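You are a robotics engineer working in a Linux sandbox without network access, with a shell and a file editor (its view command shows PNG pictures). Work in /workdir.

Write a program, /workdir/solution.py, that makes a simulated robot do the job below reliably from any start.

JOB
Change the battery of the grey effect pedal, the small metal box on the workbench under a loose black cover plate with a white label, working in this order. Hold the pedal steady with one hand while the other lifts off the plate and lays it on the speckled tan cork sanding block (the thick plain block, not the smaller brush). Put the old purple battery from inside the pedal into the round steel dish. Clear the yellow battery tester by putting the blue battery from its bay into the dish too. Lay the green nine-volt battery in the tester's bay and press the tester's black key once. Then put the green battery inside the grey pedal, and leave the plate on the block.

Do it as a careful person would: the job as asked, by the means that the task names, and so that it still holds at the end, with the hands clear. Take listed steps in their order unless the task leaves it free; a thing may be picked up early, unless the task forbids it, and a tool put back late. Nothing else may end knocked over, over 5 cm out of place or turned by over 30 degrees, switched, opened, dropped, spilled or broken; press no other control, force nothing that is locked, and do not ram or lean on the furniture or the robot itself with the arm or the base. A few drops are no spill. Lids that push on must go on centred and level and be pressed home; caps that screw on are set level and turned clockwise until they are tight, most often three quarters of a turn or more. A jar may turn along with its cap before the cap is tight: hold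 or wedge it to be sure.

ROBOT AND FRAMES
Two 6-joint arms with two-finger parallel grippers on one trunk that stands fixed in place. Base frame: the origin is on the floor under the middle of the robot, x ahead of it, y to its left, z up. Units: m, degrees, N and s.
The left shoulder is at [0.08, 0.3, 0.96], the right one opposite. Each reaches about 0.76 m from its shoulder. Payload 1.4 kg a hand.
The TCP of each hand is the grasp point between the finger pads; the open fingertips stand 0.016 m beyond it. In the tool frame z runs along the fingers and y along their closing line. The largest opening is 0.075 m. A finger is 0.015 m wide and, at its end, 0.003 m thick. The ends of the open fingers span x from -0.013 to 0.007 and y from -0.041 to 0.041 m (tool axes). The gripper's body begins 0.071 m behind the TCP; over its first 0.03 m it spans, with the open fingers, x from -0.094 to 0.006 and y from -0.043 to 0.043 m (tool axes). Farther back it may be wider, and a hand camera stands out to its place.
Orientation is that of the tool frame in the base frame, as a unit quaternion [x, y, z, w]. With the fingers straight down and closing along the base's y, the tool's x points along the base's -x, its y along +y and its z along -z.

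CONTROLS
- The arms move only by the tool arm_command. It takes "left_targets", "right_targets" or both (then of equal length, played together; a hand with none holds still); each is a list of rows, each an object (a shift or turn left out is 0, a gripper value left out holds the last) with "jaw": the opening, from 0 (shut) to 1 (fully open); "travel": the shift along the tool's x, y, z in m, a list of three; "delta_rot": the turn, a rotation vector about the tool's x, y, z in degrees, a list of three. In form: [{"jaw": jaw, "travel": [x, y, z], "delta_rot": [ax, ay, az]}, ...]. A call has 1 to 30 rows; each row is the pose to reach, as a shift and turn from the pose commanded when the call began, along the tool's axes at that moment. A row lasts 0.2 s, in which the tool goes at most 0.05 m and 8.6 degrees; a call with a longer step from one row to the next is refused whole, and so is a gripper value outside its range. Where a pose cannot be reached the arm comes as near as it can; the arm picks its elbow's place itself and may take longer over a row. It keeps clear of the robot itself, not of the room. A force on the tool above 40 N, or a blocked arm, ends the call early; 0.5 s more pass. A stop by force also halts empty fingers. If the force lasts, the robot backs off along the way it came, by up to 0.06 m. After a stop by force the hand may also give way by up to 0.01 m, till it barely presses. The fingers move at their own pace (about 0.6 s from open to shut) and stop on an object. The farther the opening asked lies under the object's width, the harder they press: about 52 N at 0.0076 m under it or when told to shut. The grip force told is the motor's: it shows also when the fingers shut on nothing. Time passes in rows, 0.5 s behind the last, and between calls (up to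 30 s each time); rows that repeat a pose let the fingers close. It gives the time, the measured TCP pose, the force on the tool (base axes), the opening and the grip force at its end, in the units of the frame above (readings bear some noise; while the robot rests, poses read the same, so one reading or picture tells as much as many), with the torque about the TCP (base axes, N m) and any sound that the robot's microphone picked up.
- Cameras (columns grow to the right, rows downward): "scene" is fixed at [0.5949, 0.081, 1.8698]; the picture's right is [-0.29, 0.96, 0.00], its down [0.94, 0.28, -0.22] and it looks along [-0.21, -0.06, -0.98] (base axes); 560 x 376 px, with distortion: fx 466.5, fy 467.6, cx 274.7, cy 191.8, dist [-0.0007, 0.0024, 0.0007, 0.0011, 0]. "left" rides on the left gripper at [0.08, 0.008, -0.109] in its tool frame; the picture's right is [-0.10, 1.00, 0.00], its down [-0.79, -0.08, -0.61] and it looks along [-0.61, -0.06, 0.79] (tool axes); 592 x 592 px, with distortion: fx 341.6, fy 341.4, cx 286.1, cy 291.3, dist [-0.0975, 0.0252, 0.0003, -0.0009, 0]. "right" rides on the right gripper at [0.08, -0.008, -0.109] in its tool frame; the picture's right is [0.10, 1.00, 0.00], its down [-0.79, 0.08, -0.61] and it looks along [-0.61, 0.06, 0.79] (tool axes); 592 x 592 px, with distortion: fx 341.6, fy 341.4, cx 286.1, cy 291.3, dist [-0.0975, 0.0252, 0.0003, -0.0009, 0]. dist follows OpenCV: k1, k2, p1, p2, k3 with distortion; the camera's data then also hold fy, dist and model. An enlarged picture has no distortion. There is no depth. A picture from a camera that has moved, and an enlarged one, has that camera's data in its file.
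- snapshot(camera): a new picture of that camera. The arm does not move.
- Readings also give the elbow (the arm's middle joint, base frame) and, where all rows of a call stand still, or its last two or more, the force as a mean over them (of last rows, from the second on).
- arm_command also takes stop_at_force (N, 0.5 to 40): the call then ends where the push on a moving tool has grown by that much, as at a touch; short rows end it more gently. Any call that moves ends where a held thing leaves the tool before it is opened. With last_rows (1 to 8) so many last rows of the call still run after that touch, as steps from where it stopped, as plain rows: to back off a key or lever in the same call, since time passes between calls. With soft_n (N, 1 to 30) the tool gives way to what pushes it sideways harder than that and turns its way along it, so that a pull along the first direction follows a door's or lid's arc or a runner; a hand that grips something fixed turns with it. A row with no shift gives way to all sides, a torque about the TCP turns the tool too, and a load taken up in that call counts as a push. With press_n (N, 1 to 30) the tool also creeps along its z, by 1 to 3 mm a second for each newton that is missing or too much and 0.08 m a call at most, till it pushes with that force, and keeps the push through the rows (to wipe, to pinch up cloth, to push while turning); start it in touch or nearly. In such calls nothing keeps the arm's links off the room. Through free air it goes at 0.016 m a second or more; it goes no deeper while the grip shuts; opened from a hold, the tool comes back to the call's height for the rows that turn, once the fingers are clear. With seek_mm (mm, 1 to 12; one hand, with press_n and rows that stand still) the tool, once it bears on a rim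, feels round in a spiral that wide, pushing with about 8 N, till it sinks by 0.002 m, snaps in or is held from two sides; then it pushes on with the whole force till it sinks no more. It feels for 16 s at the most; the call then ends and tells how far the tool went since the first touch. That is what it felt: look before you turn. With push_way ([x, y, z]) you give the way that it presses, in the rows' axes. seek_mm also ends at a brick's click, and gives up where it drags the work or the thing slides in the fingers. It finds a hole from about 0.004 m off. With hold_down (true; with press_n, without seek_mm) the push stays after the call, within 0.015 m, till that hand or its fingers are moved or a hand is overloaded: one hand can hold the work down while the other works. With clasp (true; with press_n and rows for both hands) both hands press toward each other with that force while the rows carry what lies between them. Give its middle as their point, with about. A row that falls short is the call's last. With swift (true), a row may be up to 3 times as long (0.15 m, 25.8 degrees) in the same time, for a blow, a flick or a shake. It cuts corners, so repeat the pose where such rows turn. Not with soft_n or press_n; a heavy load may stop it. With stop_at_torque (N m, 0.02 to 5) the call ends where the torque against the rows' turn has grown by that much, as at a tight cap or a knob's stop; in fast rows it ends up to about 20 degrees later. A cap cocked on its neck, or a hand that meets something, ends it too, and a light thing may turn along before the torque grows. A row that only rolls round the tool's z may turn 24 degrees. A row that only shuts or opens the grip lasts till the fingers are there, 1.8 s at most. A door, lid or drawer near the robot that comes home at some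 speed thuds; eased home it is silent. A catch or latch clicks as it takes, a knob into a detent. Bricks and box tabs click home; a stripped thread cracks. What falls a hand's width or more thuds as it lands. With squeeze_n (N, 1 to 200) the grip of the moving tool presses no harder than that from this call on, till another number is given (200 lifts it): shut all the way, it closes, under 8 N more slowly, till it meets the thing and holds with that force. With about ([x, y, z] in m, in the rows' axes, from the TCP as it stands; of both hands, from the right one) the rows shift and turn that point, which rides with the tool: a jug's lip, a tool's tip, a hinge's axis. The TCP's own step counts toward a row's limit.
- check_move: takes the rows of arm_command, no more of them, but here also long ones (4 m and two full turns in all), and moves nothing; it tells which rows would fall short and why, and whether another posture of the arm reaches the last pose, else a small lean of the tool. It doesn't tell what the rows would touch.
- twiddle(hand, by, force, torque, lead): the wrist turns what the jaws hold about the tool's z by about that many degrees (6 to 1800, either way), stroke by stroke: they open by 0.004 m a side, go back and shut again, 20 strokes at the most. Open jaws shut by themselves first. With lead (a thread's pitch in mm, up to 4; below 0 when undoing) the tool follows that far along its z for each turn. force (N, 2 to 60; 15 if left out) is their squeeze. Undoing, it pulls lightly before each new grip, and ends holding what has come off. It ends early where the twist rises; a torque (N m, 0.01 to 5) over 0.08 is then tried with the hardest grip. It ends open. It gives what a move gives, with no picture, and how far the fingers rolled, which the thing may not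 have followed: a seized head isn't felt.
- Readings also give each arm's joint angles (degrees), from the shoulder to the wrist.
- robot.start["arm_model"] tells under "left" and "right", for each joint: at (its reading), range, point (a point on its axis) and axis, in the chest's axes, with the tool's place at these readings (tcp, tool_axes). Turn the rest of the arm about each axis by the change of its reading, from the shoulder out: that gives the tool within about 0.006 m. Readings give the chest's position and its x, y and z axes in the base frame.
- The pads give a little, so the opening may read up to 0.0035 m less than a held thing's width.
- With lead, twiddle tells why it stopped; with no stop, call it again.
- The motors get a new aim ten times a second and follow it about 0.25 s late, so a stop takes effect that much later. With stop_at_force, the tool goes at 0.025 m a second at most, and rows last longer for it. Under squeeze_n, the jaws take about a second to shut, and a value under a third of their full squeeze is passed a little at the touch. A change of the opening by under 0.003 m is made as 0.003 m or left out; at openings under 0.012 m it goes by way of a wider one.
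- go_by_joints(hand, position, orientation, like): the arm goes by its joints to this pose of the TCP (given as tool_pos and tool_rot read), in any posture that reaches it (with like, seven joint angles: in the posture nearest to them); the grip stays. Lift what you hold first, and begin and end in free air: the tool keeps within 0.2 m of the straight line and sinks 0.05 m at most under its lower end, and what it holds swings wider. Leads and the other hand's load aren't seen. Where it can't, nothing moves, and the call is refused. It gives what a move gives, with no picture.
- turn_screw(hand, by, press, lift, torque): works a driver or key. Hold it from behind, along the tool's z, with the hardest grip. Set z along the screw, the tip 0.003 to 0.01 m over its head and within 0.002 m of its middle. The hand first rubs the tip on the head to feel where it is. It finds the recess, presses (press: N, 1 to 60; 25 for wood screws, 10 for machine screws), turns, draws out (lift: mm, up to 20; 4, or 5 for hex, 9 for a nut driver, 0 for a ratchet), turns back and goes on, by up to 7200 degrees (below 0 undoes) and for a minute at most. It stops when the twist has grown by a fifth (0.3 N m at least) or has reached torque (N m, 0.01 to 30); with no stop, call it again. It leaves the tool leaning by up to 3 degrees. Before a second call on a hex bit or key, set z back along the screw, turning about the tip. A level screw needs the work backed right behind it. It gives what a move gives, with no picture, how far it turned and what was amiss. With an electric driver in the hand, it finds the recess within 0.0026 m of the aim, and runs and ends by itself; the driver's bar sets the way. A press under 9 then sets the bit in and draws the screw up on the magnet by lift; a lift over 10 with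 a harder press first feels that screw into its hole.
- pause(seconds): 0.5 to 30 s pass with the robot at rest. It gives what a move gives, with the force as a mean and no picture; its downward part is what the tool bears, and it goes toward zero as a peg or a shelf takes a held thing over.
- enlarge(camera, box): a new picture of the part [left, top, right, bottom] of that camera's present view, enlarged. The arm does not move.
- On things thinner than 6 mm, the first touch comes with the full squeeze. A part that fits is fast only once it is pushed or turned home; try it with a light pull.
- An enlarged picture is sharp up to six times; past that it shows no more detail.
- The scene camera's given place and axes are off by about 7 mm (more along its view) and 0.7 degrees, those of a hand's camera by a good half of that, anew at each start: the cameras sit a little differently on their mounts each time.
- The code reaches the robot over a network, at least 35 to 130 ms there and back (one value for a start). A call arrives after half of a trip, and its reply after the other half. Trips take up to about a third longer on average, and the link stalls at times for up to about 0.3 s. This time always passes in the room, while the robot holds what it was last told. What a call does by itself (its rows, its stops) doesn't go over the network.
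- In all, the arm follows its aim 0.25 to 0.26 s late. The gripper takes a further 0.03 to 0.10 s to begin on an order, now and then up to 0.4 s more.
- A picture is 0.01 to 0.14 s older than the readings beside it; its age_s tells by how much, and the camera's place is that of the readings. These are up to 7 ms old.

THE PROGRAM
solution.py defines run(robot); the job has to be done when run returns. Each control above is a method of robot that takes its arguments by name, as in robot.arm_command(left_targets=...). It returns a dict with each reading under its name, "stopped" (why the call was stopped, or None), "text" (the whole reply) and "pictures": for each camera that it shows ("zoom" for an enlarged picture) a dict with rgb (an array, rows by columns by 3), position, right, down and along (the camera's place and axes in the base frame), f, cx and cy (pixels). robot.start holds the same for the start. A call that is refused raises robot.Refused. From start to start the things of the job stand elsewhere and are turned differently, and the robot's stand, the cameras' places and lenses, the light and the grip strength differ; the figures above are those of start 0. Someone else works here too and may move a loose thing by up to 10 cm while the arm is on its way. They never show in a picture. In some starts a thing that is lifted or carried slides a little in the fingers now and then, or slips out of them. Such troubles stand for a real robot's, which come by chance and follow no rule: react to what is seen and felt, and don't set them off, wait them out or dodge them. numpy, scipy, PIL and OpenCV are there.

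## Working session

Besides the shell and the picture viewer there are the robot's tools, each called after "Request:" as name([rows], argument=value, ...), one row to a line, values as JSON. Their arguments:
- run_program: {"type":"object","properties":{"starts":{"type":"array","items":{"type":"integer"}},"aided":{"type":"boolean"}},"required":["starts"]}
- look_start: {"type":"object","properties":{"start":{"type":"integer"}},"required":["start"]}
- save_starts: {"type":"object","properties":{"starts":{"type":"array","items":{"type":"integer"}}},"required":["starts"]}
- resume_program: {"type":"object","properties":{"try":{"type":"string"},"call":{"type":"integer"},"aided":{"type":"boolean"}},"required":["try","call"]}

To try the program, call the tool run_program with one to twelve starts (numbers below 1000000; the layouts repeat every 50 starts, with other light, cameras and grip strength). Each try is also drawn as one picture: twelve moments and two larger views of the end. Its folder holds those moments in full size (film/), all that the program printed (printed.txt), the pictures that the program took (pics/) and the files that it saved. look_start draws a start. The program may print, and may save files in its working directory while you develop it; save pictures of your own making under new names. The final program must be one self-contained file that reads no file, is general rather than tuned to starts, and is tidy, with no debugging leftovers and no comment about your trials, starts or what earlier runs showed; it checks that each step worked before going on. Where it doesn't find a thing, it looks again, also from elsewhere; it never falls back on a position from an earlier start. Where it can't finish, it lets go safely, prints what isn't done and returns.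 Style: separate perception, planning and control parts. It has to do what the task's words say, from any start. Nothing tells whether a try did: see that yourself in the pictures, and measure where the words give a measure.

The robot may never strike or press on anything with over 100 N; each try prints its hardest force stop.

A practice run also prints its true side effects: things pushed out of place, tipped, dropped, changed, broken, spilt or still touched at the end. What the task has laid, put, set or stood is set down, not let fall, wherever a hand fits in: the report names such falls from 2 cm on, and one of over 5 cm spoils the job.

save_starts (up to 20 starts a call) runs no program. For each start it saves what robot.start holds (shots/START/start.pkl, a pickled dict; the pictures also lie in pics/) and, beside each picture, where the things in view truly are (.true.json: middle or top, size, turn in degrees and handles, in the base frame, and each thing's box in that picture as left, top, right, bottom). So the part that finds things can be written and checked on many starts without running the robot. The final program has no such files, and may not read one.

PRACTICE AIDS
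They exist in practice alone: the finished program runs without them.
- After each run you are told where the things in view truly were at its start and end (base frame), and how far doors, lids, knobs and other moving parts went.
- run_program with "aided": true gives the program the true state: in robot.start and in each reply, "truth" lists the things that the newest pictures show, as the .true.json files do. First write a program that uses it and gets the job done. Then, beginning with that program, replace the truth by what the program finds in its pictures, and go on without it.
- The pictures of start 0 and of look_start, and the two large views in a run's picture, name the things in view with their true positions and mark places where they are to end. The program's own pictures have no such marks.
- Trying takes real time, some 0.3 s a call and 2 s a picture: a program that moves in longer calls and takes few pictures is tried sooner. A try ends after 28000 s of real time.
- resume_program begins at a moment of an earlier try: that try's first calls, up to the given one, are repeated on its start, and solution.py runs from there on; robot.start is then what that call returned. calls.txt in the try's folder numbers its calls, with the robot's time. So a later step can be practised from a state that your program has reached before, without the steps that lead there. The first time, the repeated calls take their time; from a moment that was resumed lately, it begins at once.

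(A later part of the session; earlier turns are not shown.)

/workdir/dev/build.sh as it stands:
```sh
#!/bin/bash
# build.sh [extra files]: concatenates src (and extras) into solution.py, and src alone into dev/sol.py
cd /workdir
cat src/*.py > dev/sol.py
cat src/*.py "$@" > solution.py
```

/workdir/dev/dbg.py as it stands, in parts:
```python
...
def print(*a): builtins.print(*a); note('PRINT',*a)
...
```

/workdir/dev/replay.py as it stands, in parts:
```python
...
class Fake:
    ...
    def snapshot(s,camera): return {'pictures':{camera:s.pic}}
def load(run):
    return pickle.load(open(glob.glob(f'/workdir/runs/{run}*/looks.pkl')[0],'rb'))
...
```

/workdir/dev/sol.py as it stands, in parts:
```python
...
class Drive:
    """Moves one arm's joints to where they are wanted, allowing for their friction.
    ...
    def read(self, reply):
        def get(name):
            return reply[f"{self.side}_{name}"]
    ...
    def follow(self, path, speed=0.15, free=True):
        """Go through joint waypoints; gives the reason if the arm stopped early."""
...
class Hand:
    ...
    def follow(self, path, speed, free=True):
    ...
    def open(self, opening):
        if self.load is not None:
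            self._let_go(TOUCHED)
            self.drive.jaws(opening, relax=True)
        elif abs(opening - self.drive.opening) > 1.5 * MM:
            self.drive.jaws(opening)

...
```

View /workdir/view/a.png

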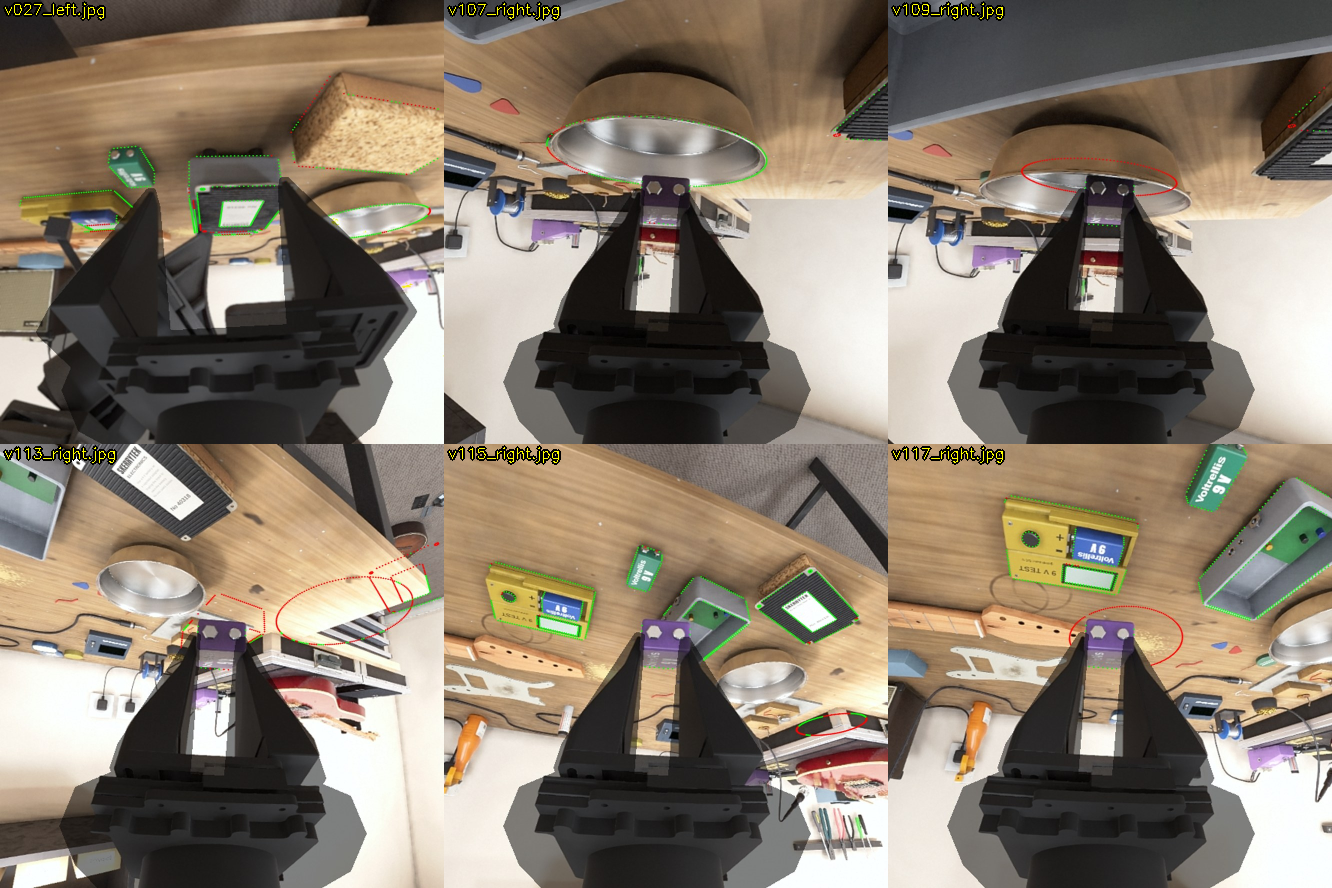

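```bash
cd /workdir/runs; grep -n "   #10[3-9] \|   #11[0-9] " 021_start39/trace.txt | cut -c1-330; sed -n '104,116p' 021_start39/calls.txt | cut -c1-200; cat ../src/60_drive.py ../src/62_hand.py
```

```text
141:   #103 t=216 right rows=1 jaw=0.0 [546.4 -66.4 928.2] w=25.1 g=57 F= [8.1 2.  1. ]
142:   #104 t=218 right rows=6  [545.4 -67.9 967.6] w=25.1 g=57 F= [-7.5 -1.7 -3. ]
146:   #106 t=223 right rows=13  [571.3  79.  984.4] w=25.1 g=57 F= [-0.2  0.1  0.4]
149:   #108 t=225 right rows=3  [572.4  86.7 987.3] w=25.1 g=57 F= [-6.5 -4.1 -1.4]
157:   #112 t=232 right rows=11  [ 383.5   91.  1047.5] w=25.1 g=57 F= [5.3 6.2 5.4]
160:   #114 t=243 right rows=13  [ 412.7 -131.6 1050.9] w=25.1 g=57 F= [-2.6 -0.7 -3.3]
163:   #116 t=249 right rows=8  [ 520.7 -213.5 1051.1] w=25.1 g=57 F= [-5.4 -1.3 -3.8]
166:   #118 t=255 right rows=9  [ 400.8 -331.5 1044.6] w=25.1 g=58 F= [2.7 0.3 2.2]
104 218.1 s arm_command
105 218.2 s snapshot
106 222.9 s arm_command
107 223.1 s snapshot
108 225.4 s arm_command
109 225.5 s snapshot
110 227.1 s snapshot
111 228.6 s snapshot
112 232.2 s arm_command
113 232.4 s snapshot
114 242.9 s arm_command
115 243.0 s snapshot
116 249.1 s arm_command
# ======================================================================================
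# Control: driving the joints
# ======================================================================================

class Mishap(Exception):
    """Something went otherwise than planned; the step can be tried again."""


class Slip(Mishap):
    """A load left the fingers."""


class Misplaced(Mishap):
    """A thing is not where the plan had it."""


class Stuck(Exception):
    """The job cannot go on."""


class Drive:
    """Moves one arm's joints to where they are wanted, allowing for their friction.

    A joint rests short of its command by `PLAY`, on the side it came from, plus a `bias`.
    """

    PLAY = np.array([0.15, 0.5, 0.4, 0.33, 0.2, 0.2])

    def __init__(self, robot, side):
        self.robot, self.side = robot, side
        chest = Pose(robot.start["chest position"], np.array(robot.start["chest axes"]).T)
        self.model = Kinematics(robot.start["arm_model"][side], chest)
        self.lag, self.bias, self.sounds = np.zeros(6), np.zeros(6), []
        self.tool = self.q = self.opening = None
        self.read(robot.start)

    def read(self, reply):
        def get(name):
            return reply[f"{self.side}_{name}"]
        self.tool = Pose(get("tool_pos"), Rotation.from_quat(get("tool_rot")).as_matrix())
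        q = np.array(get("joint angles"))[self.model.joints]
        tool, slopes = self.model.slopes(q)
        self.q = q + np.linalg.pinv(slopes[:3]) @ (self.tool.p - tool.p)
        self.opening = get("gripper_width")
        self.sounds.append(str(reply.get("heard", "")))

    def _commands(self, path, speed):
        """Joint commands, one for each row, that lead along the path."""
        lag, start, commands = self.lag, self.q, []
        for goal in path:
            way = goal - start
            poses = [self.model.forward(start + way * share)[0] for share in np.linspace(0, 1, 7)]
            shift, angle = 6 * np.max([a.gap(b) for a, b in zip(poses, poses[1:])], 0)
            count = max(1, math.ceil(shift / (0.2 * speed)), math.ceil(angle / 5.5))
            slack = self.bias + np.sign(way) * self.PLAY - lag
            lag = lag + np.clip(slack, -2 * np.abs(way), 2 * np.abs(way))
            if way.any():
                commands += [start + way * share + lag for share in np.r_[1:count + 1, count] / count]
            start = goal
        return commands

    def _play(self, commands, jaw=None, **options):
        """One call with a row for each joint command, and one more for the jaw if given."""
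        last = self.q + self.lag
        origin = self.model.forward(last)[0].inverse()
        steps = [origin @ self.model.forward(command)[0] for command in commands]
        rows = [{"travel": s.p.tolist(), "delta_rot": np.degrees(rotvec(s.R)).tolist()} for s in steps]
        if jaw is not None:
            rows.append({**(rows[-1] if rows else {}), "jaw": jaw})
        reply = self.robot.arm_command(**{f"{self.side}_targets": rows}, **options)
        self.read(reply)
        stopped = reply["stopped"] or next((key for key in reply if "out of reach" in key), None)
        self.lag = self.bias.copy() if stopped else [last, *commands][-1] - self.q
        return stopped

    def follow(self, path, speed=0.15, free=True):
        """Go through joint waypoints; gives the reason if the arm stopped early."""
        last_way = path[-1] - (self.q if len(path) == 1 else path[-2])
        commands = self._commands(path, speed)
        for first in range(0, len(commands), 30):
            stopped = self._play(commands[first:first + 30])
            if stopped:
                return stopped
        if free:
            self.bias += 0.6 * (np.abs(last_way) > 0.5) * np.clip(path[-1] - self.q, -1, 1)
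        return None

    def jaws(self, opening, squeeze=None, relax=False):
        """Work the fingers; with `relax` the arm first stops pushing on what it touches."""
        eased = self.q + self.bias + np.clip(self.lag - self.bias, -0.6 * self.PLAY, 0.6 * self.PLAY)
        self._play([eased] * 2 * relax, float(np.clip(opening / OPENING, 0, 1)),
                   **({"squeeze_n": squeeze} if squeeze else {}))


# ======================================================================================
# Control: a hand with its camera
# ======================================================================================

class Hand:
    """Moves a gripper in true coordinates, and knows what it holds."""

    def __init__(self, robot, side):
        self.robot, self.side, self.sign = robot, side, 1 if side == "left" else -1
        self.drive = Drive(robot, side)
        self.calibration = Calibration(self.drive.model)
        self.mount = self.drive.tool.inverse() @ View(robot.start["pictures"][side]).pose
        self.gains = None
        self.load = self.grip = self.firm_grip = None

    @property
    def pose(self):
        return self.calibration.pose(self.drive.q)

    def balls(self):
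        balls = hand_balls(round(self.drive.opening, 3), self.sign)
        if self.load is None:
            return balls
        load = self.load.shape.balls
        return np.vstack([balls, np.c_[self.grip.local(load[:, :3]), load[:, 3]]])

    def tip_balls(self):
        """The points of the fingers and of their load."""
        balls = self.balls()
        return balls[balls[:, 3] == 0]

    def obstacle(self, pose=None, opening=None):
        """This hand as a thing to keep away from, as it is or as it will be."""
        q = self.drive.q if pose is None else self.calibration.solve(pose)[0]
        return Thing(f"{self.side} hand", hand_shape(opening or self.drive.opening, self.sign),
                     self.calibration.pose(q), self.drive.model.spine(q))

    # Seeing

    def calibrate_mount(self):
        """Fix the camera's place on the hand by where it sees the fingertips."""
        view = View(self.robot.enlarge(camera=self.side, box=[156, 150, 426, 420])["pictures"]["zoom"])
        view.pose = self.drive.tool.inverse() @ view.pose
        fingers = Thing("fingers", fingers_shape(self.drive.opening), Pose())
        fit = Fit(view, spread(4.5 * MM, 0.35), [(fingers, spread(0, 0))]).search()
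        if fit.quality(fingers) < 0.65:
            return False
        self.mount = fit.camera
        return True

    def view(self):
        picture = self.robot.snapshot(camera=self.side)["pictures"][self.side]
        view = View(picture, 1.0 if self.gains is None else self.gains)
        view.pose = self.pose @ self.mount
        balls = hand_balls(round(self.drive.opening, 3), self.sign)
        fingers, body = balls[:, 3] == 0, (balls[:, 3] > 0) & (balls[:, 0] < 0) & (balls[:, 2] > -0.1)
        for part in (fingers & (balls[:, 1] > 0), fingers & (balls[:, 1] < 0), body):
            view.cover(self.pose(balls[part, :3]), balls[part, 3] + 1.5 * MM)
        if self.gains is None:
            self.gains = view.balance()
        return view

    def check_grip(self, view, others):
        """Measure how the load sits in the fingers: it may slide and swing between them."""
        load = self.load.at(self.pose @ self.firm_grip.inverse())
        slopes = np.kron(np.eye(2), self.pose.R)
        slopes[:3, 3:] = np.cross(self.pose.R.T, load.pose.p - self.pose(TIP)).T
        fits = []
        for slide, swing in ((1.2 * MM, 2), (5 * MM, 12)):
            play = np.diag(np.r_[slide, 0.8 * MM, slide, np.radians([1.5, swing, 1.5])] ** 2)
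            fits.append(Fit(view, spread(0, 0), [(load, slopes @ play @ slopes.T)], others).search(12, 2))
            if fits[0].quality(load) > 0.88 and fits[0].cost < 12:
                break
        firm, loose = (fit.quality(load) - 0.01 * fit.cost for fit in (fits[0], fits[-1]))
        fit = fits[-1] if loose > firm + 0.12 else fits[0]
        if fit.quality(load) > 0.5:
            self.load.pose = fit.pose_of(load)
            self.grip = self.load.pose.inverse() @ self.pose
            if fit is not fits[0]:
                self.firm_grip = self.grip

    def hide_in(self, view):
        """Mark this arm as hiding part of another camera's picture."""
        joints, balls = self.drive.model.forward(self.drive.q)[1], self.balls()
        for k in range(1, 4):
            view.cover(joints[k:k + 2], np.full(2, 0.045))
        for part in (balls[:, 2] > -0.06, (balls[:, 2] <= -0.06) & (balls[:, 0] < 0), balls[:, 0] >= 0.02):
            view.cover(self.pose(balls[part, :3]), balls[part, 3] + 4 * MM)

    # Moving

    def angles(self, pose):
        q, margin = self.calibration.solve(pose)
        if margin < 0.5:
            raise Mishap(f"the {self.side} arm does not reach there")
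        return q

    def follow(self, path, speed, free=True):
        stopped = self.drive.follow(path, speed, free)
        if self.load is not None:
            self.load.pose = self.pose @ self.grip.inverse()
            if stopped:
                self.drive.jaws(0.0)
            if not self.has_load():
                lost = self._let_go(TUMBLED)
                raise Slip(f"the {lost.name} slipped out of the {self.side} hand", lost)
        if stopped:
            raise Mishap(f"the {self.side} arm stopped ({stopped})")

    def go(self, pose, speed=0.06, free=True):
        """Move the tool along a straight line."""
        count = math.ceil(max(self.pose.gap(pose)[0], MM) / 0.025)
        way = [self.angles(self.pose.toward(pose, (k + 1) / count)) for k in range(count)]
        self.follow(way, speed, free)

    def rise(self, by, speed=0.06):
        """Straight up as far as the arm reaches, else up at the shoulder."""
        goal = self.pose.raised(by)
        if self.calibration.solve(goal)[1] > 2:
            self.go(goal, speed)
        else:
            self.follow([self.drive.q - np.eye(6)[1] * by / 0.008], speed)

    def miss(self, goal):
        """How far the tool is from a goal: across the fingers, along them, in height, in heading."""
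        across = unit(goal.R[:, 1] * [1, 1, 0])
        error, along = goal.p - self.pose.p, np.cross(across, Z)
        return np.array([error @ across, error @ along, error[2],
                         math.degrees(math.asin(self.pose.R[:, 1] @ along))])

    def trim(self, goal, tolerance):
        """Small sideways corrections, made at the wrist, where friction matters least."""
        across, scale = unit(goal.R[:, 1] * [1, 1, 0]), np.array([1 / MM, 1 / MM, 0.3 / MM, 1])
        gain, last, height = 0.9, np.zeros(4), self.miss(goal)[2]
        for _ in range(4):
            miss = self.miss(goal) - [0, 0, height, 0]
            if (np.abs(miss) < 0.6 * np.array([tolerance, 1.5 * tolerance, np.inf, 1.2])).all():
                return
            if miss * scale @ last < -0.5 * last @ last:
                gain /= 2
            last, slopes = miss * scale, self.drive.model.slopes(self.drive.q)[1][:, 3:]
            slopes = scale[:, None] * np.array([across @ slopes[:3], np.cross(across, Z) @ slopes[:3],
                                                slopes[2], np.degrees(slopes[5])])
            step = np.linalg.solve(slopes.T @ slopes + 0.05 * np.eye(3), slopes.T @ last)
            self.follow([self.drive.q + np.r_[0, 0, 0, gain * np.clip(step, -2, 2)]], 0.03, free=False)

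    def steer(self, goal, tolerance):
        """Bring the tool closer to a goal; tells whether it was there already."""
        miss, angle = np.abs(self.miss(goal)), self.pose.gap(goal)[1]
        if (miss < [tolerance, 1.5 * tolerance + 0.5 * MM, 4 * MM, 1.2 + tolerance / MM / 2]).all() and angle < 4:
            return True
        if miss[:3].max() > 4 * MM or angle > 3:
            self.go(goal)
        self.trim(goal, tolerance)
        return False

    def lower(self, point, push=0.0, slack=2 * MM):
        """Down to a point in the present attitude; gives how far above it the tool ends.

        The arm is soft: aiming `push` lower only makes sure of a touch.
        """
        R, short = self.pose.R, 0.0
        for _ in range(2):
            self.go(Pose(point - Z * (push + min(short, 5 * MM)), R), 0.025, free=False)
            short = self.pose.p[2] - point[2]
            if short < slack:
                break
        return short

    # Gripping

    def _let_go(self, doubt):
        thing, self.load, self.grip, self.firm_grip = self.load, None, None, None
        thing.held, thing.doubt, thing.trust = False, doubt, 0.0
        return thing

    def open(self, opening):
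        if self.load is not None:
            self._let_go(TOUCHED)
            self.drive.jaws(opening, relax=True)
        elif abs(opening - self.drive.opening) > 1.5 * MM:
            self.drive.jaws(opening)

    def has_load(self):
        return -7 * MM < self.drive.opening - width_at(self.load, self.grip) < 4 * MM

    def take(self, thing, squeeze):
        """Shut the fingers on a thing."""
        opening = self.drive.opening
        self.drive.jaws(0.0, squeeze)
        self.load, self.grip = thing, seated(thing.pose.inverse() @ self.pose)
        if not self.has_load():
            self._let_go(TUMBLED)
            self.drive.jaws(opening)
            raise Mishap(f"the {self.side} hand missed the {thing.name}")
        # A battery held by its ends is shorter where the fingers are over its terminals.
        missing = max(0.0, width_at(thing, self.grip) - self.drive.opening - MM)
        self.grip = self.firm_grip = self.grip.shifted(-X * abs(self.grip.R[0, 1]) * missing / 2)
        thing.held = True
```

```bash
cd /workdir; cat src/40_arm_model.py; cat > /tmp/q.py <<'E'
import sys; sys.path.insert(0,'/workdir/dev')
from replay import *
D=load('021_start39')
for l in D['looks']:
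    if l.get('n') in (95,101,105,107,109,110,113,115,117,127):
        h=l['hands']['right']; builtins.print(l['n'],h['q'],h['state'][:6],h['state'][6:9]*1e3, np.array(l['pic']['position'])*1e3, l['pic'].get('age_s'))
E
python3 /tmp/q.py
```

```text
# ======================================================================================
# Planning: the arm's geometry
# ======================================================================================

class Kinematics:
    """A turret, three pitch joints in one plane, a wrist that swings out of it, and a roll."""

    def __init__(self, model, chest):
        self.joints = [k for k, axis in enumerate(model["axis"]) if np.linalg.norm(axis) > 0.5]
        self.at = np.array(model["at"])[self.joints]
        self.limits = np.array(model["range"])[self.joints]
        self.points = chest(np.array(model["point"])[self.joints])
        self.axes = unit(np.array(model["axis"])[self.joints] @ chest.R.T)
        self.tool = chest @ Pose(model["tcp"],
                                 Rotation.from_matrix(np.array(model["tool_axes"]).T).as_matrix())
        wrist = self.points[5] + self.axes[5] * (self.axes[5] @ (self.points[4] - self.points[5]))
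        self.wrist_in_tool = self.tool.local(wrist)
        outward = np.cross(self.axes[1], Z)
        shoulder, elbow, knuckle, centre = (
            complex((p - self.points[0]) @ outward, p[2]) for p in (*self.points[1:4], wrist))
        self.shoulder, self.links = shoulder, np.array([elbow - shoulder, knuckle - elbow])
        self.last_link = centre - knuckle
        self.signs = np.array([np.sign(self.axes[0, 2]), 1, 1, 1,
                               np.sign(np.cross(self.axes[4], self.tool.R[:, 2]) @ self.axes[1]),
                               np.sign(self.axes[5] @ self.tool.R[:, 2])])
        self.pitch_at = np.angle(complex(self.tool.R[:, 2] @ outward, self.tool.R[2, 2]))
        self.zero = self._angles(self.tool.p[None], self.tool.R[None])[0][0]

    def forward(self, q):
        """The tool's pose, and a point on each joint's axis with that axis."""
        moved, points, axes = Pose(), [], []
        for point, axis, angle in zip(self.points, self.axes, q - self.at):
            points.append(moved(point))
            axes.append(moved.R @ axis)
            R = turn(axis, angle)
            moved = moved @ Pose(point - R @ point, R)
        return moved @ self.tool, np.array(points), np.array(axes)

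    def slopes(self, q):
        """The tool's pose, and its twist for a degree of each joint."""
        tool, points, axes = self.forward(q)
        return tool, np.radians(np.vstack([np.cross(axes, tool.p - points).T, axes.T]))

    def spine(self, q):
        """Points along the middle of the arm from the elbow to the wrist, and of the hand."""
        tool, points, _ = self.forward(q)
        wrist = tool(self.wrist_in_tool)
        return (np.vstack([np.linspace(points[2], points[3], 12), np.linspace(points[3], wrist, 4)]),
                np.linspace(wrist, tool([-0.015, 0, -0.06]), 6))

    def jostling(self, q, obstacles):
        """The cost of coming near the other arm, which the robot would not allow."""
        others = [thing.spine for thing in obstacles if thing.spine]
        if not others:
            return 0.0
        arm, hand = self.spine(q)
        gap = min(min(cdist(np.vstack([arm, hand]), a).min(), cdist(arm, h).min()) for a, h in others)
        return (max(0.0, 0.17 - gap) / 0.015) ** 2 if gap > 0.138 else np.inf

    def _angles(self, p, R):
        wrist = p + R @ self.wrist_in_tool
        flat = (wrist - self.points[0]) * [1, 1, 0]
        outward = unit(flat)
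        normal, along = np.cross(Z, outward), R[:, :, 2]
        pitch = np.arctan2(along[:, 2], (along * outward).sum(1))
        span = (np.linalg.norm(flat, axis=1) + 1j * wrist[:, 2] - self.shoulder
                - self.last_link * np.exp(1j * (pitch - self.pitch_at)))
        a, b = np.abs(self.links)
        cosine = (np.abs(span) ** 2 + a * a - b * b) / (2 * a * np.abs(span))
        upper = a * np.exp(1j * (np.angle(span) + np.arccos(np.clip(cosine, -1, 1))))
        first, second = -np.angle(upper), -np.angle(span - upper)
        hinge = np.cross(along, normal)
        angles = np.stack([np.arctan2(outward[:, 1], outward[:, 0]), first, second - first,
                           -pitch - second, np.arcsin((along * normal).sum(1)),
                           np.arctan2((hinge * R[:, :, 1]).sum(1), -(hinge * R[:, :, 0]).sum(1))], 1)
        return np.degrees(angles), np.abs(cosine) - 1

    def inverse(self, p, R):
        """Joint angles for arrays of poses, and how many degrees each keeps from its limits."""
        angles, excess = self._angles(p, R)
        middle = self.limits.mean(1)
        q = middle + wrap(self.at + self.signs * (angles - self.zero) - middle)
        margin = np.minimum(q - self.limits[:, 0], self.limits[:, 1] - q).min(1)
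        return q, np.minimum(margin, -excess * 600)


def finger_section(z):
    """Back edge (x) and thickness of a finger at z along the tool, in mm."""
    return (np.interp(z, [-55, -48, -32, 16], [-94, -72, -49, -5]),
            np.interp(z, [-62, -14, 16], [23, 7, 3]))


@functools.lru_cache(64)
def hand_balls(opening, side):
    """Balls (x, y, z, radius) that cover a hand, in its tool frame; the fingers are points."""
    half, balls = opening / MM / 2, []
    for z in (*np.arange(16, -21, -3), -26, -33, -40, -48, -55, -62, -71):
        back, thick = finger_section(z)
        for x, y, s in itertools.product(np.linspace(6.5, back, 3 if z > -10 else 5),
                                         (0, thick), (1, -1)):
            balls.append((x, s * (half + y), z, 0))
    balls += [(x, y, -84, 16) for x in np.linspace(-80, -8, 5) for y in np.linspace(-34, 34, 4)]
    balls += [(-44, 0, z, 36) for z in (-115, -145, -175, -205)]
    balls += [(x, 0, -124, 12) for x in (0, 20, 40, 60)] + [(88, 8 * side, -122, 22)]
    return np.array(balls) * MM


def clearance(balls, pose, things, cap=0.03, floor=True):
    """The least gap between balls carried at `pose` and the things or the bench."""
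    points, radii = pose(balls[:, :3]), balls[:, 3]
    gap = min(cap, (points[:, 2] - radii).min() - BENCH) if floor else cap
    for thing in things:
        local = thing.pose.local(points)
        near = (np.abs(local) < thing.shape.extent + (radii + gap)[:, None]).all(1) if gap > 0 else []
        if np.any(near):
            gap = min(gap, (thing.shape.distance(local[near]) - radii[near]).min())
    return gap


def hand_shape(opening, side):
    """A hand as boxes, for the other hand to keep away from."""
    half, shape = opening / MM / 2, Shape()
    for low, high in ((-4, 16), (-18, -4), (-32, -18), (-46, -32), (-72, -46)):
        back, thick = finger_section(low)
        shape.box((back, 6.5), (-half - thick, half + thick), (low, high))
    shape.box((-96, 8), (-50, 50), (-100, -70))
    shape.box((-85, -5), (-40, 40), (-260, -100)).box((-5, 70), (-10, 10), (-136, -112))
    return shape.box((68, 108), (8 * side - 20, 8 * side + 20), (-142, -102)).done()


95 [ 18.4  46.4  46.6  61.   53.3 -56.2] [ 0.3  1.2 -0.5  3.5  1.2 -0.6] [ 8.4 11.8  2.6] [ 536.  -196.3  997.1] 0.042
101 [ 18.2  47.   51.5  57.3  52.7 -56.9] [ 0.3  1.1 -0.5  3.6  1.3 -0.6] [ 8.3 15.2  0. ] [ 536.6 -197.1  970. ] 0.03
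105 [ 17.9  47.5  45.3  63.2  52.7 -57.1] [ 0.3  1.1 -0.5  3.6  1.3 -0.6] [ 8.2 15.9  1.1] [ 534.9 -200.   993. ] 0.024
107 [ 32.1  54.7  36.8  38.3  68.1 -17.8] [ 0.3  1.1 -0.6  3.6  1.3 -0.6] [ 7.3 15.8  0.7] [510.8 -41.4 985.8] 0.039
109 [ 32.8  58.5  28.8  42.4  69.  -17.2] [ 0.2  1.2 -0.6  4.   1.  -0.5] [ 7.8  9.8 -1.3] [510.4 -33.9 984.6] 0.034
110 [ 32.8  58.5  28.8  42.4  69.  -17.2] [ 0.2  1.2 -0.6  4.   1.  -0.5] [ 7.8  9.8 -1.3] [ 850.7 -588.4 1492.9] 0.019
113 [ 52.   34.   49.   62.2 100.5  21.8] [ 0.2  1.2 -0.6  4.   1.  -0.5] [ 7.8  9.8 -1.3] [ 275.7   20.6 1088.9] 0.024
115 [25.  15.4 71.3 69.  91.6 10.9] [ 0.2  1.2 -0.6  4.   1.  -0.5] [ 7.8  9.8 -1.3] [ 302.1 -171.1 1118. ] 0.023
117 [10.1 31.7 49.1 70.3 89.9  4.9] [ 0.3  1.5 -0.8  4.   0.9 -0.5] [11.  11.8  2.4] [ 400.2 -235.3 1108.4] 0.039
127 [ 37.8  41.3  47.3  44.8 100.4  14.4] [ 0.3  1.  -0.5  4.7  1.2 -0.5] [11.6 17.   0.6] [ 409.6  -12.8 1044.1] 0.02
```

```bash
cd /workdir; cat > /tmp/q.py <<'E'
import sys; sys.path.insert(0,'/workdir/dev')
from replay import *
D=load('021_start39')
for l in D['looks']:
    if l.get('n') in (101,105,107,109,110,111,113,115,117,127):
        t=l['truth']; builtins.print(l['n'],np.array(t['purple battery']['centre'])*1e3,t['purple battery'].get('tilt'),t['purple battery'].get('yaw'),np.array(t['pedal']['centre'])*1e3,t['pedal']['yaw'], [(n,p[0]*1e3) for n,p in l['after'] if n=='purple battery'])
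E
python3 /tmp/q.py; ls runs/021_start39/pics | sed -n '1,200p' | grep -v json | tr '\n' ' '; cat runs/021_start39/pics/109*.json; grep -n "   #1[01][0-9] " runs/021_start39/trace.txt | cut -c1-250
```

```text
101 [551. -67. 904.] 0 -97.0 [523. -61. 904.] -8.0 [('purple battery', array([545.7, -48.6, 904.5]))]
105 [547. -68. 945.] 1 -98.0 [523. -61. 904.] -8.0 [('purple battery', array([542.6, -49.8, 944. ]))]
107 [580.  73. 954.] 9 -121.0 [523. -61. 904.] -8.0 [('purple battery', array([574.5,  90.5, 953.3]))]
109 [570.  73. 927.] 5 -122.0 [523. -61. 904.] -8.0 [('purple battery', array([575.6,  98. , 956.9]))]
110 [574.  76. 950.] 9 -122.0 [523. -61. 904.] -8.0 [('purple battery', array([575.6,  98. , 956.9]))]
111 [574.  76. 950.] 9 -122.0 [523. -61. 904.] -8.0 [('purple battery', array([575.6,  98. , 956.9]))]
113 [ 406.   87. 1052.] 2 -152.0 [523. -61. 904.] -8.0 [('purple battery', array([ 389.2,   92.9, 1021. ]))]
115 [ 416. -140. 1031.] 19 -166.0 [523. -61. 904.] -8.0 [('purple battery', array([ 415.6, -124.9, 1030.9]))]
117 [ 522. -217. 1030.] 15 -175.0 [523. -61. 904.] -8.0 [('purple battery', array([ 522.5, -201.6, 1029.3]))]
127 [ 545.   32. 1002.] 5 -161.0 [523. -61. 904.] -8.0 [('purple battery', array([ 540.4,   47.8, 1002.7]))]
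000_left.png 000_right.png 000_scene.png 006_scene.png 009_zoom.png 010_left.png 014_zoom.png 015_right.png 017_right.png 020_right.png 024_right.png 027_right.png 029_right.png 035_left.png 038_scene.png 043_right.png 046_right.png 050_right.png 053_right.png 056_right.png 061_left.png 064_left.png 067_left.png 070_left.png 072_left.png 076_left.png 082_left.png 089_left.png 093_left.png 096_left.png 098_left.png 100_left.png 110_left.png 112_scene.png 114_right.png 118_right.png 120_right.png 122_right.png 124_right.png 129_right.png 131_right.png 133_right.png 134_scene.png 135_scene.png 137_right.png 140_right.png 142_right.png 144_right.png 147_right.png 149_right.png 151_right.png 154_right.png 156_right.png 158_right.png 160_right.png 163_right.png 165_right.png 167_right.png 169_right.png 172_right.png 174_right.png 176_right.png 177_right.png 180_right.png 182_right.png 184_right.png 136:   #100 t=209 right rows=2  [547.  -64.9 944.5] w=34.7 g=0 F= [-3.   0.1 -1.4]
139:   #102 t=215 right rows=4  [546.1 -66.4 928.1] w=34.7 g=0 F= [7.4 1.5 0.8]
141:   #103 t=216 right rows=1 jaw=0.0 [546.4 -66.4 928.2] w=25.1 g=57 F= [8.1 2.  1. ]
142:   #104 t=218 right rows=6  [545.4 -67.9 967.6] w=25.1 g=57 F= [-7.5 -1.7 -3. ]
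146:   #106 t=223 right rows=13  [571.3  79.  984.4] w=25.1 g=57 F= [-0.2  0.1  0.4]
149:   #108 t=225 right rows=3  [572.4  86.7 987.3] w=25.1 g=57 F= [-6.5 -4.1 -1.4]
157:   #112 t=232 right rows=11  [ 383.5   91.  1047.5] w=25.1 g=57 F= [5.3 6.2 5.4]
160:   #114 t=243 right rows=13  [ 412.7 -131.6 1050.9] w=25.1 g=57 F= [-2.6 -0.7 -3.3]
163:   #116 t=249 right rows=8  [ 520.7 -213.5 1051.1] w=25.1 g=57 F= [-5.4 -1.3 -3.8]
166:   #118 t=255 right rows=9  [ 400.8 -331.5 1044.6] w=25.1 g=58 F= [2.7 0.3 2.2]cat: 'runs/021_start39/pics/109*.json': No such file or directory
```

```bash
cd /workdir/runs/021_start39; for n in 131 133 137 140; do cat pics/${n}_right.json | tr -d ' \n' | cut -c1-600; echo; done; sed -n '1,5p' calls.txt; python3 - <<'E'
import pickle
D=pickle.load(open('looks.pkl','rb'))
print(D['start'].keys())
print(D['start']['arm_model']['right'])
print(D['start']['text'][:3000])
E
```

```text
{"position":[0.5108,-0.0414,0.9858],"right":[-0.89,0.4478,-0.0865],"down":[-0.0867,0.0201,0.996],"along":[0.4476,0.894,0.0209],"f":341.6,"cx":286.1,"cy":291.3,"fy":341.4,"dist":[-0.0975,0.0252,0.0003,-0.0009,0],"model":"radial","age_s":0.039}

{"position":[0.5104,-0.0339,0.9846],"right":[-0.8888,0.4512,-0.0805],"down":[-0.0742,0.0316,0.9967],"along":[0.4522,0.8919,0.0055],"f":341.6,"cx":286.1,"cy":291.3,"fy":341.4,"dist":[-0.0975,0.0252,0.0003,-0.0009,0],"model":"radial","age_s":0.034}

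{"position":[0.2757,0.0206,1.0889],"right":[-0.5409,0.8409,0.0143],"down":[0.2408,0.1385,0.9606],"along":[0.8059,0.523,-0.2775],"f":341.6,"cx":286.1,"cy":291.3,"fy":341.4,"dist":[-0.0975,0.0252,0.0003,-0.0009,0],"model":"radial","age_s":0.024}

{"position":[0.3021,-0.1711,1.118],"right":[-0.3331,0.9429,0.0117],"down":[0.4461,0.1467,0.8829],"along":[0.8307,0.2993,-0.4694],"f":341.6,"cx":286.1,"cy":291.3,"fy":341.4,"dist":[-0.0975,0.0252,0.0003,-0.0009,0],"model":"radial","age_s":0.023}

1 2.7 s arm_command
2 5.5 s arm_command
3 7.1 s arm_command
4 8.5 s arm_command
5 8.6 s snapshot
dict_keys(['stopped', 'text', 'clock', 'left_tool_pos', 'left_tool_rot', 'left_contact_force', 'left_wrist_torque', 'left_gripper_width', 'left_gripper_force', 'left_joint angles', 'left_elbow', 'right_tool_pos', 'right_tool_rot', 'right_contact_force', 'right_wrist_torque', 'right_gripper_width', 'right_gripper_force', 'right_joint angles', 'right_elbow', 'chest position', 'chest axes', 'truth', 'arm_model'])
{'at': [-0.25, 7.81, 0.0, 118.17, 53.16, 90.1, -0.12], 'range': [[-148.0, 173.0], [-88.0, 118.0], [0.0, 0.0], [2.0, 175.0], [-88.0, 88.0], [2.0, 178.0], [-118.0, 118.0]], 'point': [[0.06, -0.3, -0.0409], [0.08, -0.3001, 0.0], [0.08, -0.3001, 0.0], [0.1159, -0.3002, 0.2615], [0.3494, -0.3012, 0.1662], [0.39, -0.3014, 0.0928], [0.351, -0.3013, 0.0569]], 'axis': [[0.0, 0.0, 1.0], [0.0044, 1.0, 0.0], [0.0, 0.0, 0.0], [0.0044, 1.0, 0.0], [0.0044, 1.0, 0.0], [-0.9999, 0.0044, -0.015], [0.015, -0.0019, -0.9999]], 'slides': [False, False, False, False, False, False, False], 'tcp': [0.309, -0.3015, -0.0748], 'tool_axes': [[-0.9999, 0.0023, -0.015], [0.0023, 1.0, -0.0018], [0.015, -0.0019, -0.9999]]}
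clock: 0.0
left_tool_pos: [0.3056, 0.3006, 0.8853]
left_tool_rot: [0.0, 1.0, -0.003, 0.0]
left_contact_force: [-0.8, -0.4, -0.3]
left_wrist_torque: [0.0, 0.0, -0.01]
left_gripper_width: 0.0749
left_gripper_force: 0.1
left_joint angles: [-0.3, 7.8, 0.0, 118.2, 53.9, 89.7, -0.3]
left_elbow: [0.1159, 0.2998, 1.2218]
right_tool_pos: [0.3089, -0.3017, 0.8852]
right_tool_rot: [0.001, 1.0, -0.001, 0.008]
right_contact_force: [0.0, -0.6, -0.5]
right_wrist_torque: [-0.03, 0.0, -0.01]
right_gripper_width: 0.0749
right_gripper_force: 0.0
right_joint angles: [-0.3, 7.8, 0.0, 118.2, 53.2, 90.1, -0.1]
right_elbow: [0.1159, -0.2999, 1.2221]
chest position: [0.0, 0.0, 0.9598]
chest axes: [[1.0, 0.0, 0.0], [0.0, 1.0, 0.0], [0.0, 0.0, 1.0]]
```

```bash
cd /workdir; cat > /tmp/scan.py <<'E'
import pickle,glob,numpy as np
np.set_printoptions(suppress=True,precision=1,linewidth=200)
# transient errors of held things: believed minus true, relative to the neighbouring looks
for f in sorted(glob.glob('/workdir/runs/0[12][0-9]_start*/looks.pkl')):
    r=f.split('/')[-2]
    if r<'016': continue
    try: D=pickle.load(open(f,'rb'))
    except Exception as e: continue
    rows=[]
    for l in D['looks']:
        if 'n' not in l or l['kind']!='look': continue
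        h=l['hands'][l['side']]
        if not h['load'] or h['load'] not in l['truth']: continue
        a=dict(l['after']); tr=l['truth']
        if 'pedal' not in tr or a['pedal'] is None: continue
        base=a['pedal'][0]-tr['pedal']['centre']
        e=(a[h['load']][0]-tr[h['load']]['centre']-base)*1e3
        if np.linalg.norm(e)>10: print(r,l['n'],l['side'],h['load'],e,h['q'])
    del D
E
timeout 500 python3 /tmp/scan.py
```

```text
016_start3 39 left plate [-1.4 -5.3 16.3] [  1.6  28.5  74.4  72.7  52.4 -91.6]
016_start3 41 left plate [-1.3 -5.6 15.9] [  1.6  28.5  74.4  72.7  52.4 -91.6]
016_start3 43 left plate [-1.1 -5.5 17. ] [  -8.9   25.9   78.7   82.2   52.6 -108.6]
016_start3 45 left plate [-0.1 -3.5 12. ] [  -9.    28.4   79.3   82.4   51.5 -109. ]
016_start3 51 left plate [ 0.5 -3.  11.2] [  -9.    29.1   79.4   82.9   51.5 -109. ]
016_start3 54 left plate [ 5.3 -0.6 10.6] [10.2 22.  70.9 73.6 92.8  5.6]
016_start3 55 left plate [ 5.1 -0.2 10.7] [10.2 22.  70.9 73.6 92.8  5.6]
016_start3 59 left plate [ 3.6 -0.6  9.4] [ 11.6  -9.8 128.5  26.   94.4   4.6]
016_start3 61 left plate [ 4.2 -0.7  9.2] [ 11.6  -9.8 128.5  26.   94.4   4.6]
016_start8 138 left purple battery [-2.6 -0.8 12. ] [ 15.7  37.4  66.9  36.8 101.3   9.6]
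016_start8 140 left purple battery [-1.7 -1.5 11.3] [ 15.8  38.4  65.2  37.3 101.    9.7]
021_start39 109 right purple battery [10.2  9.  29.9] [ 32.8  58.5  28.8  42.4  69.  -17.2]
021_start39 113 right purple battery [-12.2 -10.1 -31. ] [ 52.   34.   49.   62.2 100.5  21.8]
```

```bash
cd /workdir; cat > dev/x_lag.py <<'E'
def main(spy):
    d=Drive(spy,'right')
    def show(tag):
        for k in range(4):
            r=spy.snapshot(camera='right')
            t=spy.truth['purple battery']
            builtins.print(tag,'t=%.2f'%r['clock'],np.array(r['right_tool_pos'])*1e3,np.array(r['right_joint angles']),'true',np.array(t['centre'])*1e3,t.get('tilt'))
    show('start')
    a=d.q.copy(); b=np.array([32.8,58.5,28.8,42.4,69.,-17.2])
    d.follow([b],0.06); show('to b')
    d.follow([a],0.06); show('to a')
    d.follow([b],0.06); show('to b')
    d.follow([np.array([52.,34.,49.,62.2,100.5,21.8])],0.11); show('to c')
E
dev/build.sh dev/dbg.py dev/x_lag.py
```

```text
(no output)
```

Request:
resume_program(try="runs/021_start39", call=107, aided=true)

```text
start 39: the program ran to its end; ended at 223 s after 1 calls; force stops 0; side effects: nine volt is still touched; picture: runs/022_start39/film.png
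truly, at the start (base frame, m): grey effect pedal middle [0.52, -0.07, 0.904], turned 0.0 degrees; pedal base plate middle [0.495, -0.064, 0.929], turned 0.0 degrees; sanding block middle [0.44, 0.051, 0.895], turned 75.0 degrees; old nine-volt battery middle [0.548, -0.071, 0.904], turned -90.0 degrees; steel parts dish middle [0.6, 0.1, 0.901], turned -90.0 degrees; blue nine-volt battery middle [0.552, -0.225, 0.902], turned -90.0 degrees; green nine-volt battery middle [0.475, -0.144, 0.888], turned 179.0 degrees; tester bay top [0.552, -0.223, 0.894], turned -90.0 degrees; battery test key middle [0.552, -0.285, 0.909], slid to -0.0 (shut 0.0, open 0.002); battery tester middle [0.57, -0.25, 0.893], turned -90.0 degrees; grey pedal jack middle [0.496, -0.109, 0.902], turned to 0.0 degrees (shut 0.0, open 8.0); volume pot middle [0.725, 0.27, 0.903], turned -90.0 degrees; pot holding block middle [0.725, 0.255, 0.895], turned -90.0 degrees; red hookup wire middle [0.725, 0.238, 0.908], turned -90.0 degrees
truly, at the end (base frame, m): grey effect pedal middle [0.523, -0.061, 0.904], turned -8.0 degrees; pedal base plate middle [0.441, 0.049, 0.911], turned -105.0 degrees; sanding block middle [0.44, 0.05, 0.895], turned 75.0 degrees; old nine-volt battery middle [0.58, 0.073, 0.954], turned -121.0 degrees; steel parts dish middle [0.6, 0.1, 0.901], turned -90.0 degrees; blue nine-volt battery middle [0.552, -0.225, 0.902], turned -90.0 degrees; green nine-volt battery middle [0.475, -0.144, 0.888], turned 179.0 degrees; tester bay top [0.552, -0.223, 0.894], turned -90.0 degrees; battery test key middle [0.552, -0.285, 0.909], slid to -0.0 (shut 0.0, open 0.002); red plectrum middle [0.714, 0.045, 0.881], turned -60.0 degrees; blue plectrum middle [0.71, 0.009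, 0.881], turned 10.0 degrees; desoldering wick middle [0.741, 0.114, 0.884], turned -20.0 degrees; grey pedal jack middle [0.494, -0.096, 0.902], turned to 0.0 degrees (shut 0.0, open 8.0); red hookup wire middle [0.725, 0.238, 0.908], turned -90.0 degrees; wire offcut middle [0.782, -0.01, 0.882], turned -50.0 degrees; pot holding block middle [0.725, 0.255, 0.895], turned -90.0 degrees
truly, parts that move: battery test key slides from 0 (shut) to 2 (open) mm: -0 at the start, -0 to -0 on the way, -0 at the end; grey pedal jack turns from 0 (shut) to 8 (open) degrees: 0 at the start, 0 to 0 on the way, 0 at the end
Traceback (most recent call last):
  File "solution.py", line 2422, in run
    try: main(spy)
         ~~~~^^^^^
  File "solution.py", line 2434, in main
    show('start')
    ~~~~^^^^^^^^^
  File "solution.py", line 2433, in show
    builtins.print(tag,'t=%.2f'%r['clock'],np.array(r['right_tool_pos'])*1e3,np.array(r['right_joint angles']),'true',np.array(t['centre'])*1e3,t.get('tilt'))
                                ~^^^^^^^^^
KeyError: 'clock'

real time 1
```

```bash
cd /workdir; cat > dev/x_lag.py <<'E'
def main(spy):
    d=Drive(spy,'right')
    def show(tag):
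        for k in range(4):
            r=spy.snapshot(camera='right')
            t=spy.truth['purple battery']
            builtins.print(tag,np.array(r['pictures']['right']['position'])*1e3,'true',np.array(t['centre'])*1e3,t.get('tilt'))
        return r
    r=show('start'); builtins.print([k for k in r],r['text'][:400])
    a=d.q.copy(); b=np.array([32.8,58.5,28.8,42.4,69.,-17.2])
    d.follow([b],0.06); builtins.print(d.q); show('to b')
    d.follow([a],0.06); builtins.print(d.q); show('to a')
    d.follow([b],0.06); builtins.print(d.q); show('to b')
    d.follow([np.array([52.,34.,49.,62.2,100.5,21.8])],0.11); builtins.print(d.q); show('to c')
E
dev/build.sh dev/dbg.py dev/x_lag.py
```

```text
(no output)
```

Request:
resume_program(try="runs/021_start39", call=107, aided=true)

```text
start 39: the program ran to its end; ended at 232 s after 24 calls; force stops 0; side effects: nine volt is still touched; picture: runs/023_start39/film.png
truly, at the start (base frame, m): grey effect pedal middle [0.52, -0.07, 0.904], turned 0.0 degrees; pedal base plate middle [0.495, -0.064, 0.929], turned 0.0 degrees; sanding block middle [0.44, 0.051, 0.895], turned 75.0 degrees; old nine-volt battery middle [0.548, -0.071, 0.904], turned -90.0 degrees; steel parts dish middle [0.6, 0.1, 0.901], turned -90.0 degrees; blue nine-volt battery middle [0.552, -0.225, 0.902], turned -90.0 degrees; green nine-volt battery middle [0.475, -0.144, 0.888], turned 179.0 degrees; tester bay top [0.552, -0.223, 0.894], turned -90.0 degrees; battery test key middle [0.552, -0.285, 0.909], slid to -0.0 (shut 0.0, open 0.002); battery tester middle [0.57, -0.25, 0.893], turned -90.0 degrees; grey pedal jack middle [0.496, -0.109, 0.902], turned to 0.0 degrees (shut 0.0, open 8.0); volume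 pot middle [0.725, 0.27, 0.903], turned -90.0 degrees; pot holding block middle [0.725, 0.255, 0.895], turned -90.0 degrees; red hookup wire middle [0.725, 0.238, 0.908], turned -90.0 degrees
truly, at the end (base frame, m): grey effect pedal middle [0.523, -0.061, 0.904], turned -8.0 degrees; pedal base plate middle [0.441, 0.049, 0.911], turned -105.0 degrees; sanding block middle [0.44, 0.05, 0.895], turned 75.0 degrees; old nine-volt battery middle [0.398, 0.081, 1.019], turned -152.0 degrees; steel parts dish middle [0.6, 0.1, 0.901], turned -90.0 degrees; blue nine-volt battery middle [0.552, -0.225, 0.902], turned -90.0 degrees; green nine-volt battery middle [0.475, -0.144, 0.888], turned 179.0 degrees; tester bay top [0.552, -0.223, 0.894], turned -90.0 degrees; battery test key middle [0.552, -0.285, 0.909], slid to -0.0 (shut 0.0, open 0.002); grey pedal jack middle [0.494, -0.096, 0.902], turned to 0.0 degrees (shut 0.0, open 8.0); blue plectrum middle [0.71, 0.009, 0.881], turned 10.0 degrees; red plectrum middle [0.714, 0.045, 0.881], turned -60.0 degrees; desoldering wick middle [0.741, 0.114, 0.884], turned -20.0 degrees; red hookup wire middle [0.725, 0.238, 0.908], turned -90.0 degrees; pot holding block middle [0.725, 0.255, 0.895], turned -90.0 degrees; battery tester middle [0.57, -0.25, 0.893], turned -90.0 degrees
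truly, parts that move: battery test key slides from 0 (shut) to 2 (open) mm: -0 at the start, -0 to -0 on the way, -0 at the end; grey pedal jack turns from 0 (shut) to 8 (open) degrees: 0 at the start, 0 to 0 on the way, 0 at the end
start [510.8 -41.5 985.6] true [580.  73. 954.] 9
start [510.8 -41.5 985.6] true [580.  73. 954.] 9
start [510.8 -41.5 985.6] true [580.  73. 954.] 9
start [510.8 -41.5 985.6] true [580.  73. 954.] 9
['stopped', 'text', 'taken', 'truth', 'pictures'] taken
[ 32.9  57.2  30.7  40.8  69.  -17. ]
to b [510.5 -32.3 989.6] true [573.  76. 939.] 7
to b [509.9 -33.3 988.1] true [573.  76. 940.] 7
to b [509.4 -33.3 988.3] true [574.  76. 944.] 8
to b [509.6 -33.2 988.8] true [575.  77. 948.] 8
[ 32.4  56.6  36.8  39.1  68.8 -17.9]
to a [509.1 -40.6 970.6] true [581.  78. 951.] 10
to a [509.3 -40.4 970.9] true [580.  78. 946.] 9
to a [508.6 -40.9 970.8] true [579.  77. 942.] 8
to a [508.3 -41.3 972.6] true [577.  76. 941.] 8
[ 32.7  57.6  31.1  41.2  68.8 -17.2]
to b [510.5 -34.8 985.8] true [576.  76. 946.] 8
to b [510.6 -34.7 986.2] true [577.  77. 951.] 9
to b [511.3 -34.4 987.7] true [578.  77. 954.] 9
to b [511.3 -33.9 988.2] true [578.  77. 954.] 9
[ 52.1  35.3  46.7  63.1 100.2  22. ]
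to c [ 276.3   24.6 1088.2] true [ 400.   84. 1029.] 6
to c [ 276.3   24.5 1088.1] true [ 399.   83. 1025.] 6
to c [ 276.3   24.5 1088.2] true [ 398.   82. 1022.] 7
to c [ 276.    24.2 1087.2] true [ 398.   81. 1020.] 7
real time 15
```

```bash
cd /workdir; cat > dev/x_lag.py <<'E'
def main(spy):
    d=Drive(spy,'right')
    def show(tag):
        P=[];C=[]
        for wait in (0,0,0,0.5,0.5,1.5):
            if wait: d.read(spy.pause(seconds=wait))
            r=spy.snapshot(camera='right')
            P.append(np.array(spy.truth['purple battery']['centre'])*1e3); C.append(np.array(r['pictures']['right']['position'])*1e3)
        P=np.array(P);C=np.array(C)
        builtins.print(tag,d.q.round(0),'true dz',(P[:,2]-P[-1,2]).round(0),'dx',(P[:,0]-P[-1,0]).round(0),'read dz',(C[:,2]-C[-1,2]).round(1))
    a=d.q.copy(); b=np.array([32.8,58.5,28.8,42.4,69.,-17.2]); c=np.array([52.,34.,49.,62.2,100.5,21.8])
    e=np.array([25.,15.4,71.3,69.,91.6,10.9]); f=np.array([18.,42.,46.6,61.,53.3,-56.2])
    def rel(q,*dq): return q+np.array(dq)
    for tag,q,v in (('b',b,.06),('a',a,.06),('b',b,.06),('c',c,.11),('e',e,.11),('e+',rel(e,0,4,-8,4,0,0),.06),('e',e,.06),('f',f,.11),('f+',rel(f,0,4,-8,4,0,0),.06),('f',f,.06),('f-',rel(f,0,-4,8,-4,0,0),.06),('f',f,.025),('e',e,.11),('a',a,.11),('b',b,.01)):
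        d.follow([q],v); show(tag)
E
dev/build.sh dev/dbg.py dev/x_lag.py
```

```text
(no output)
```

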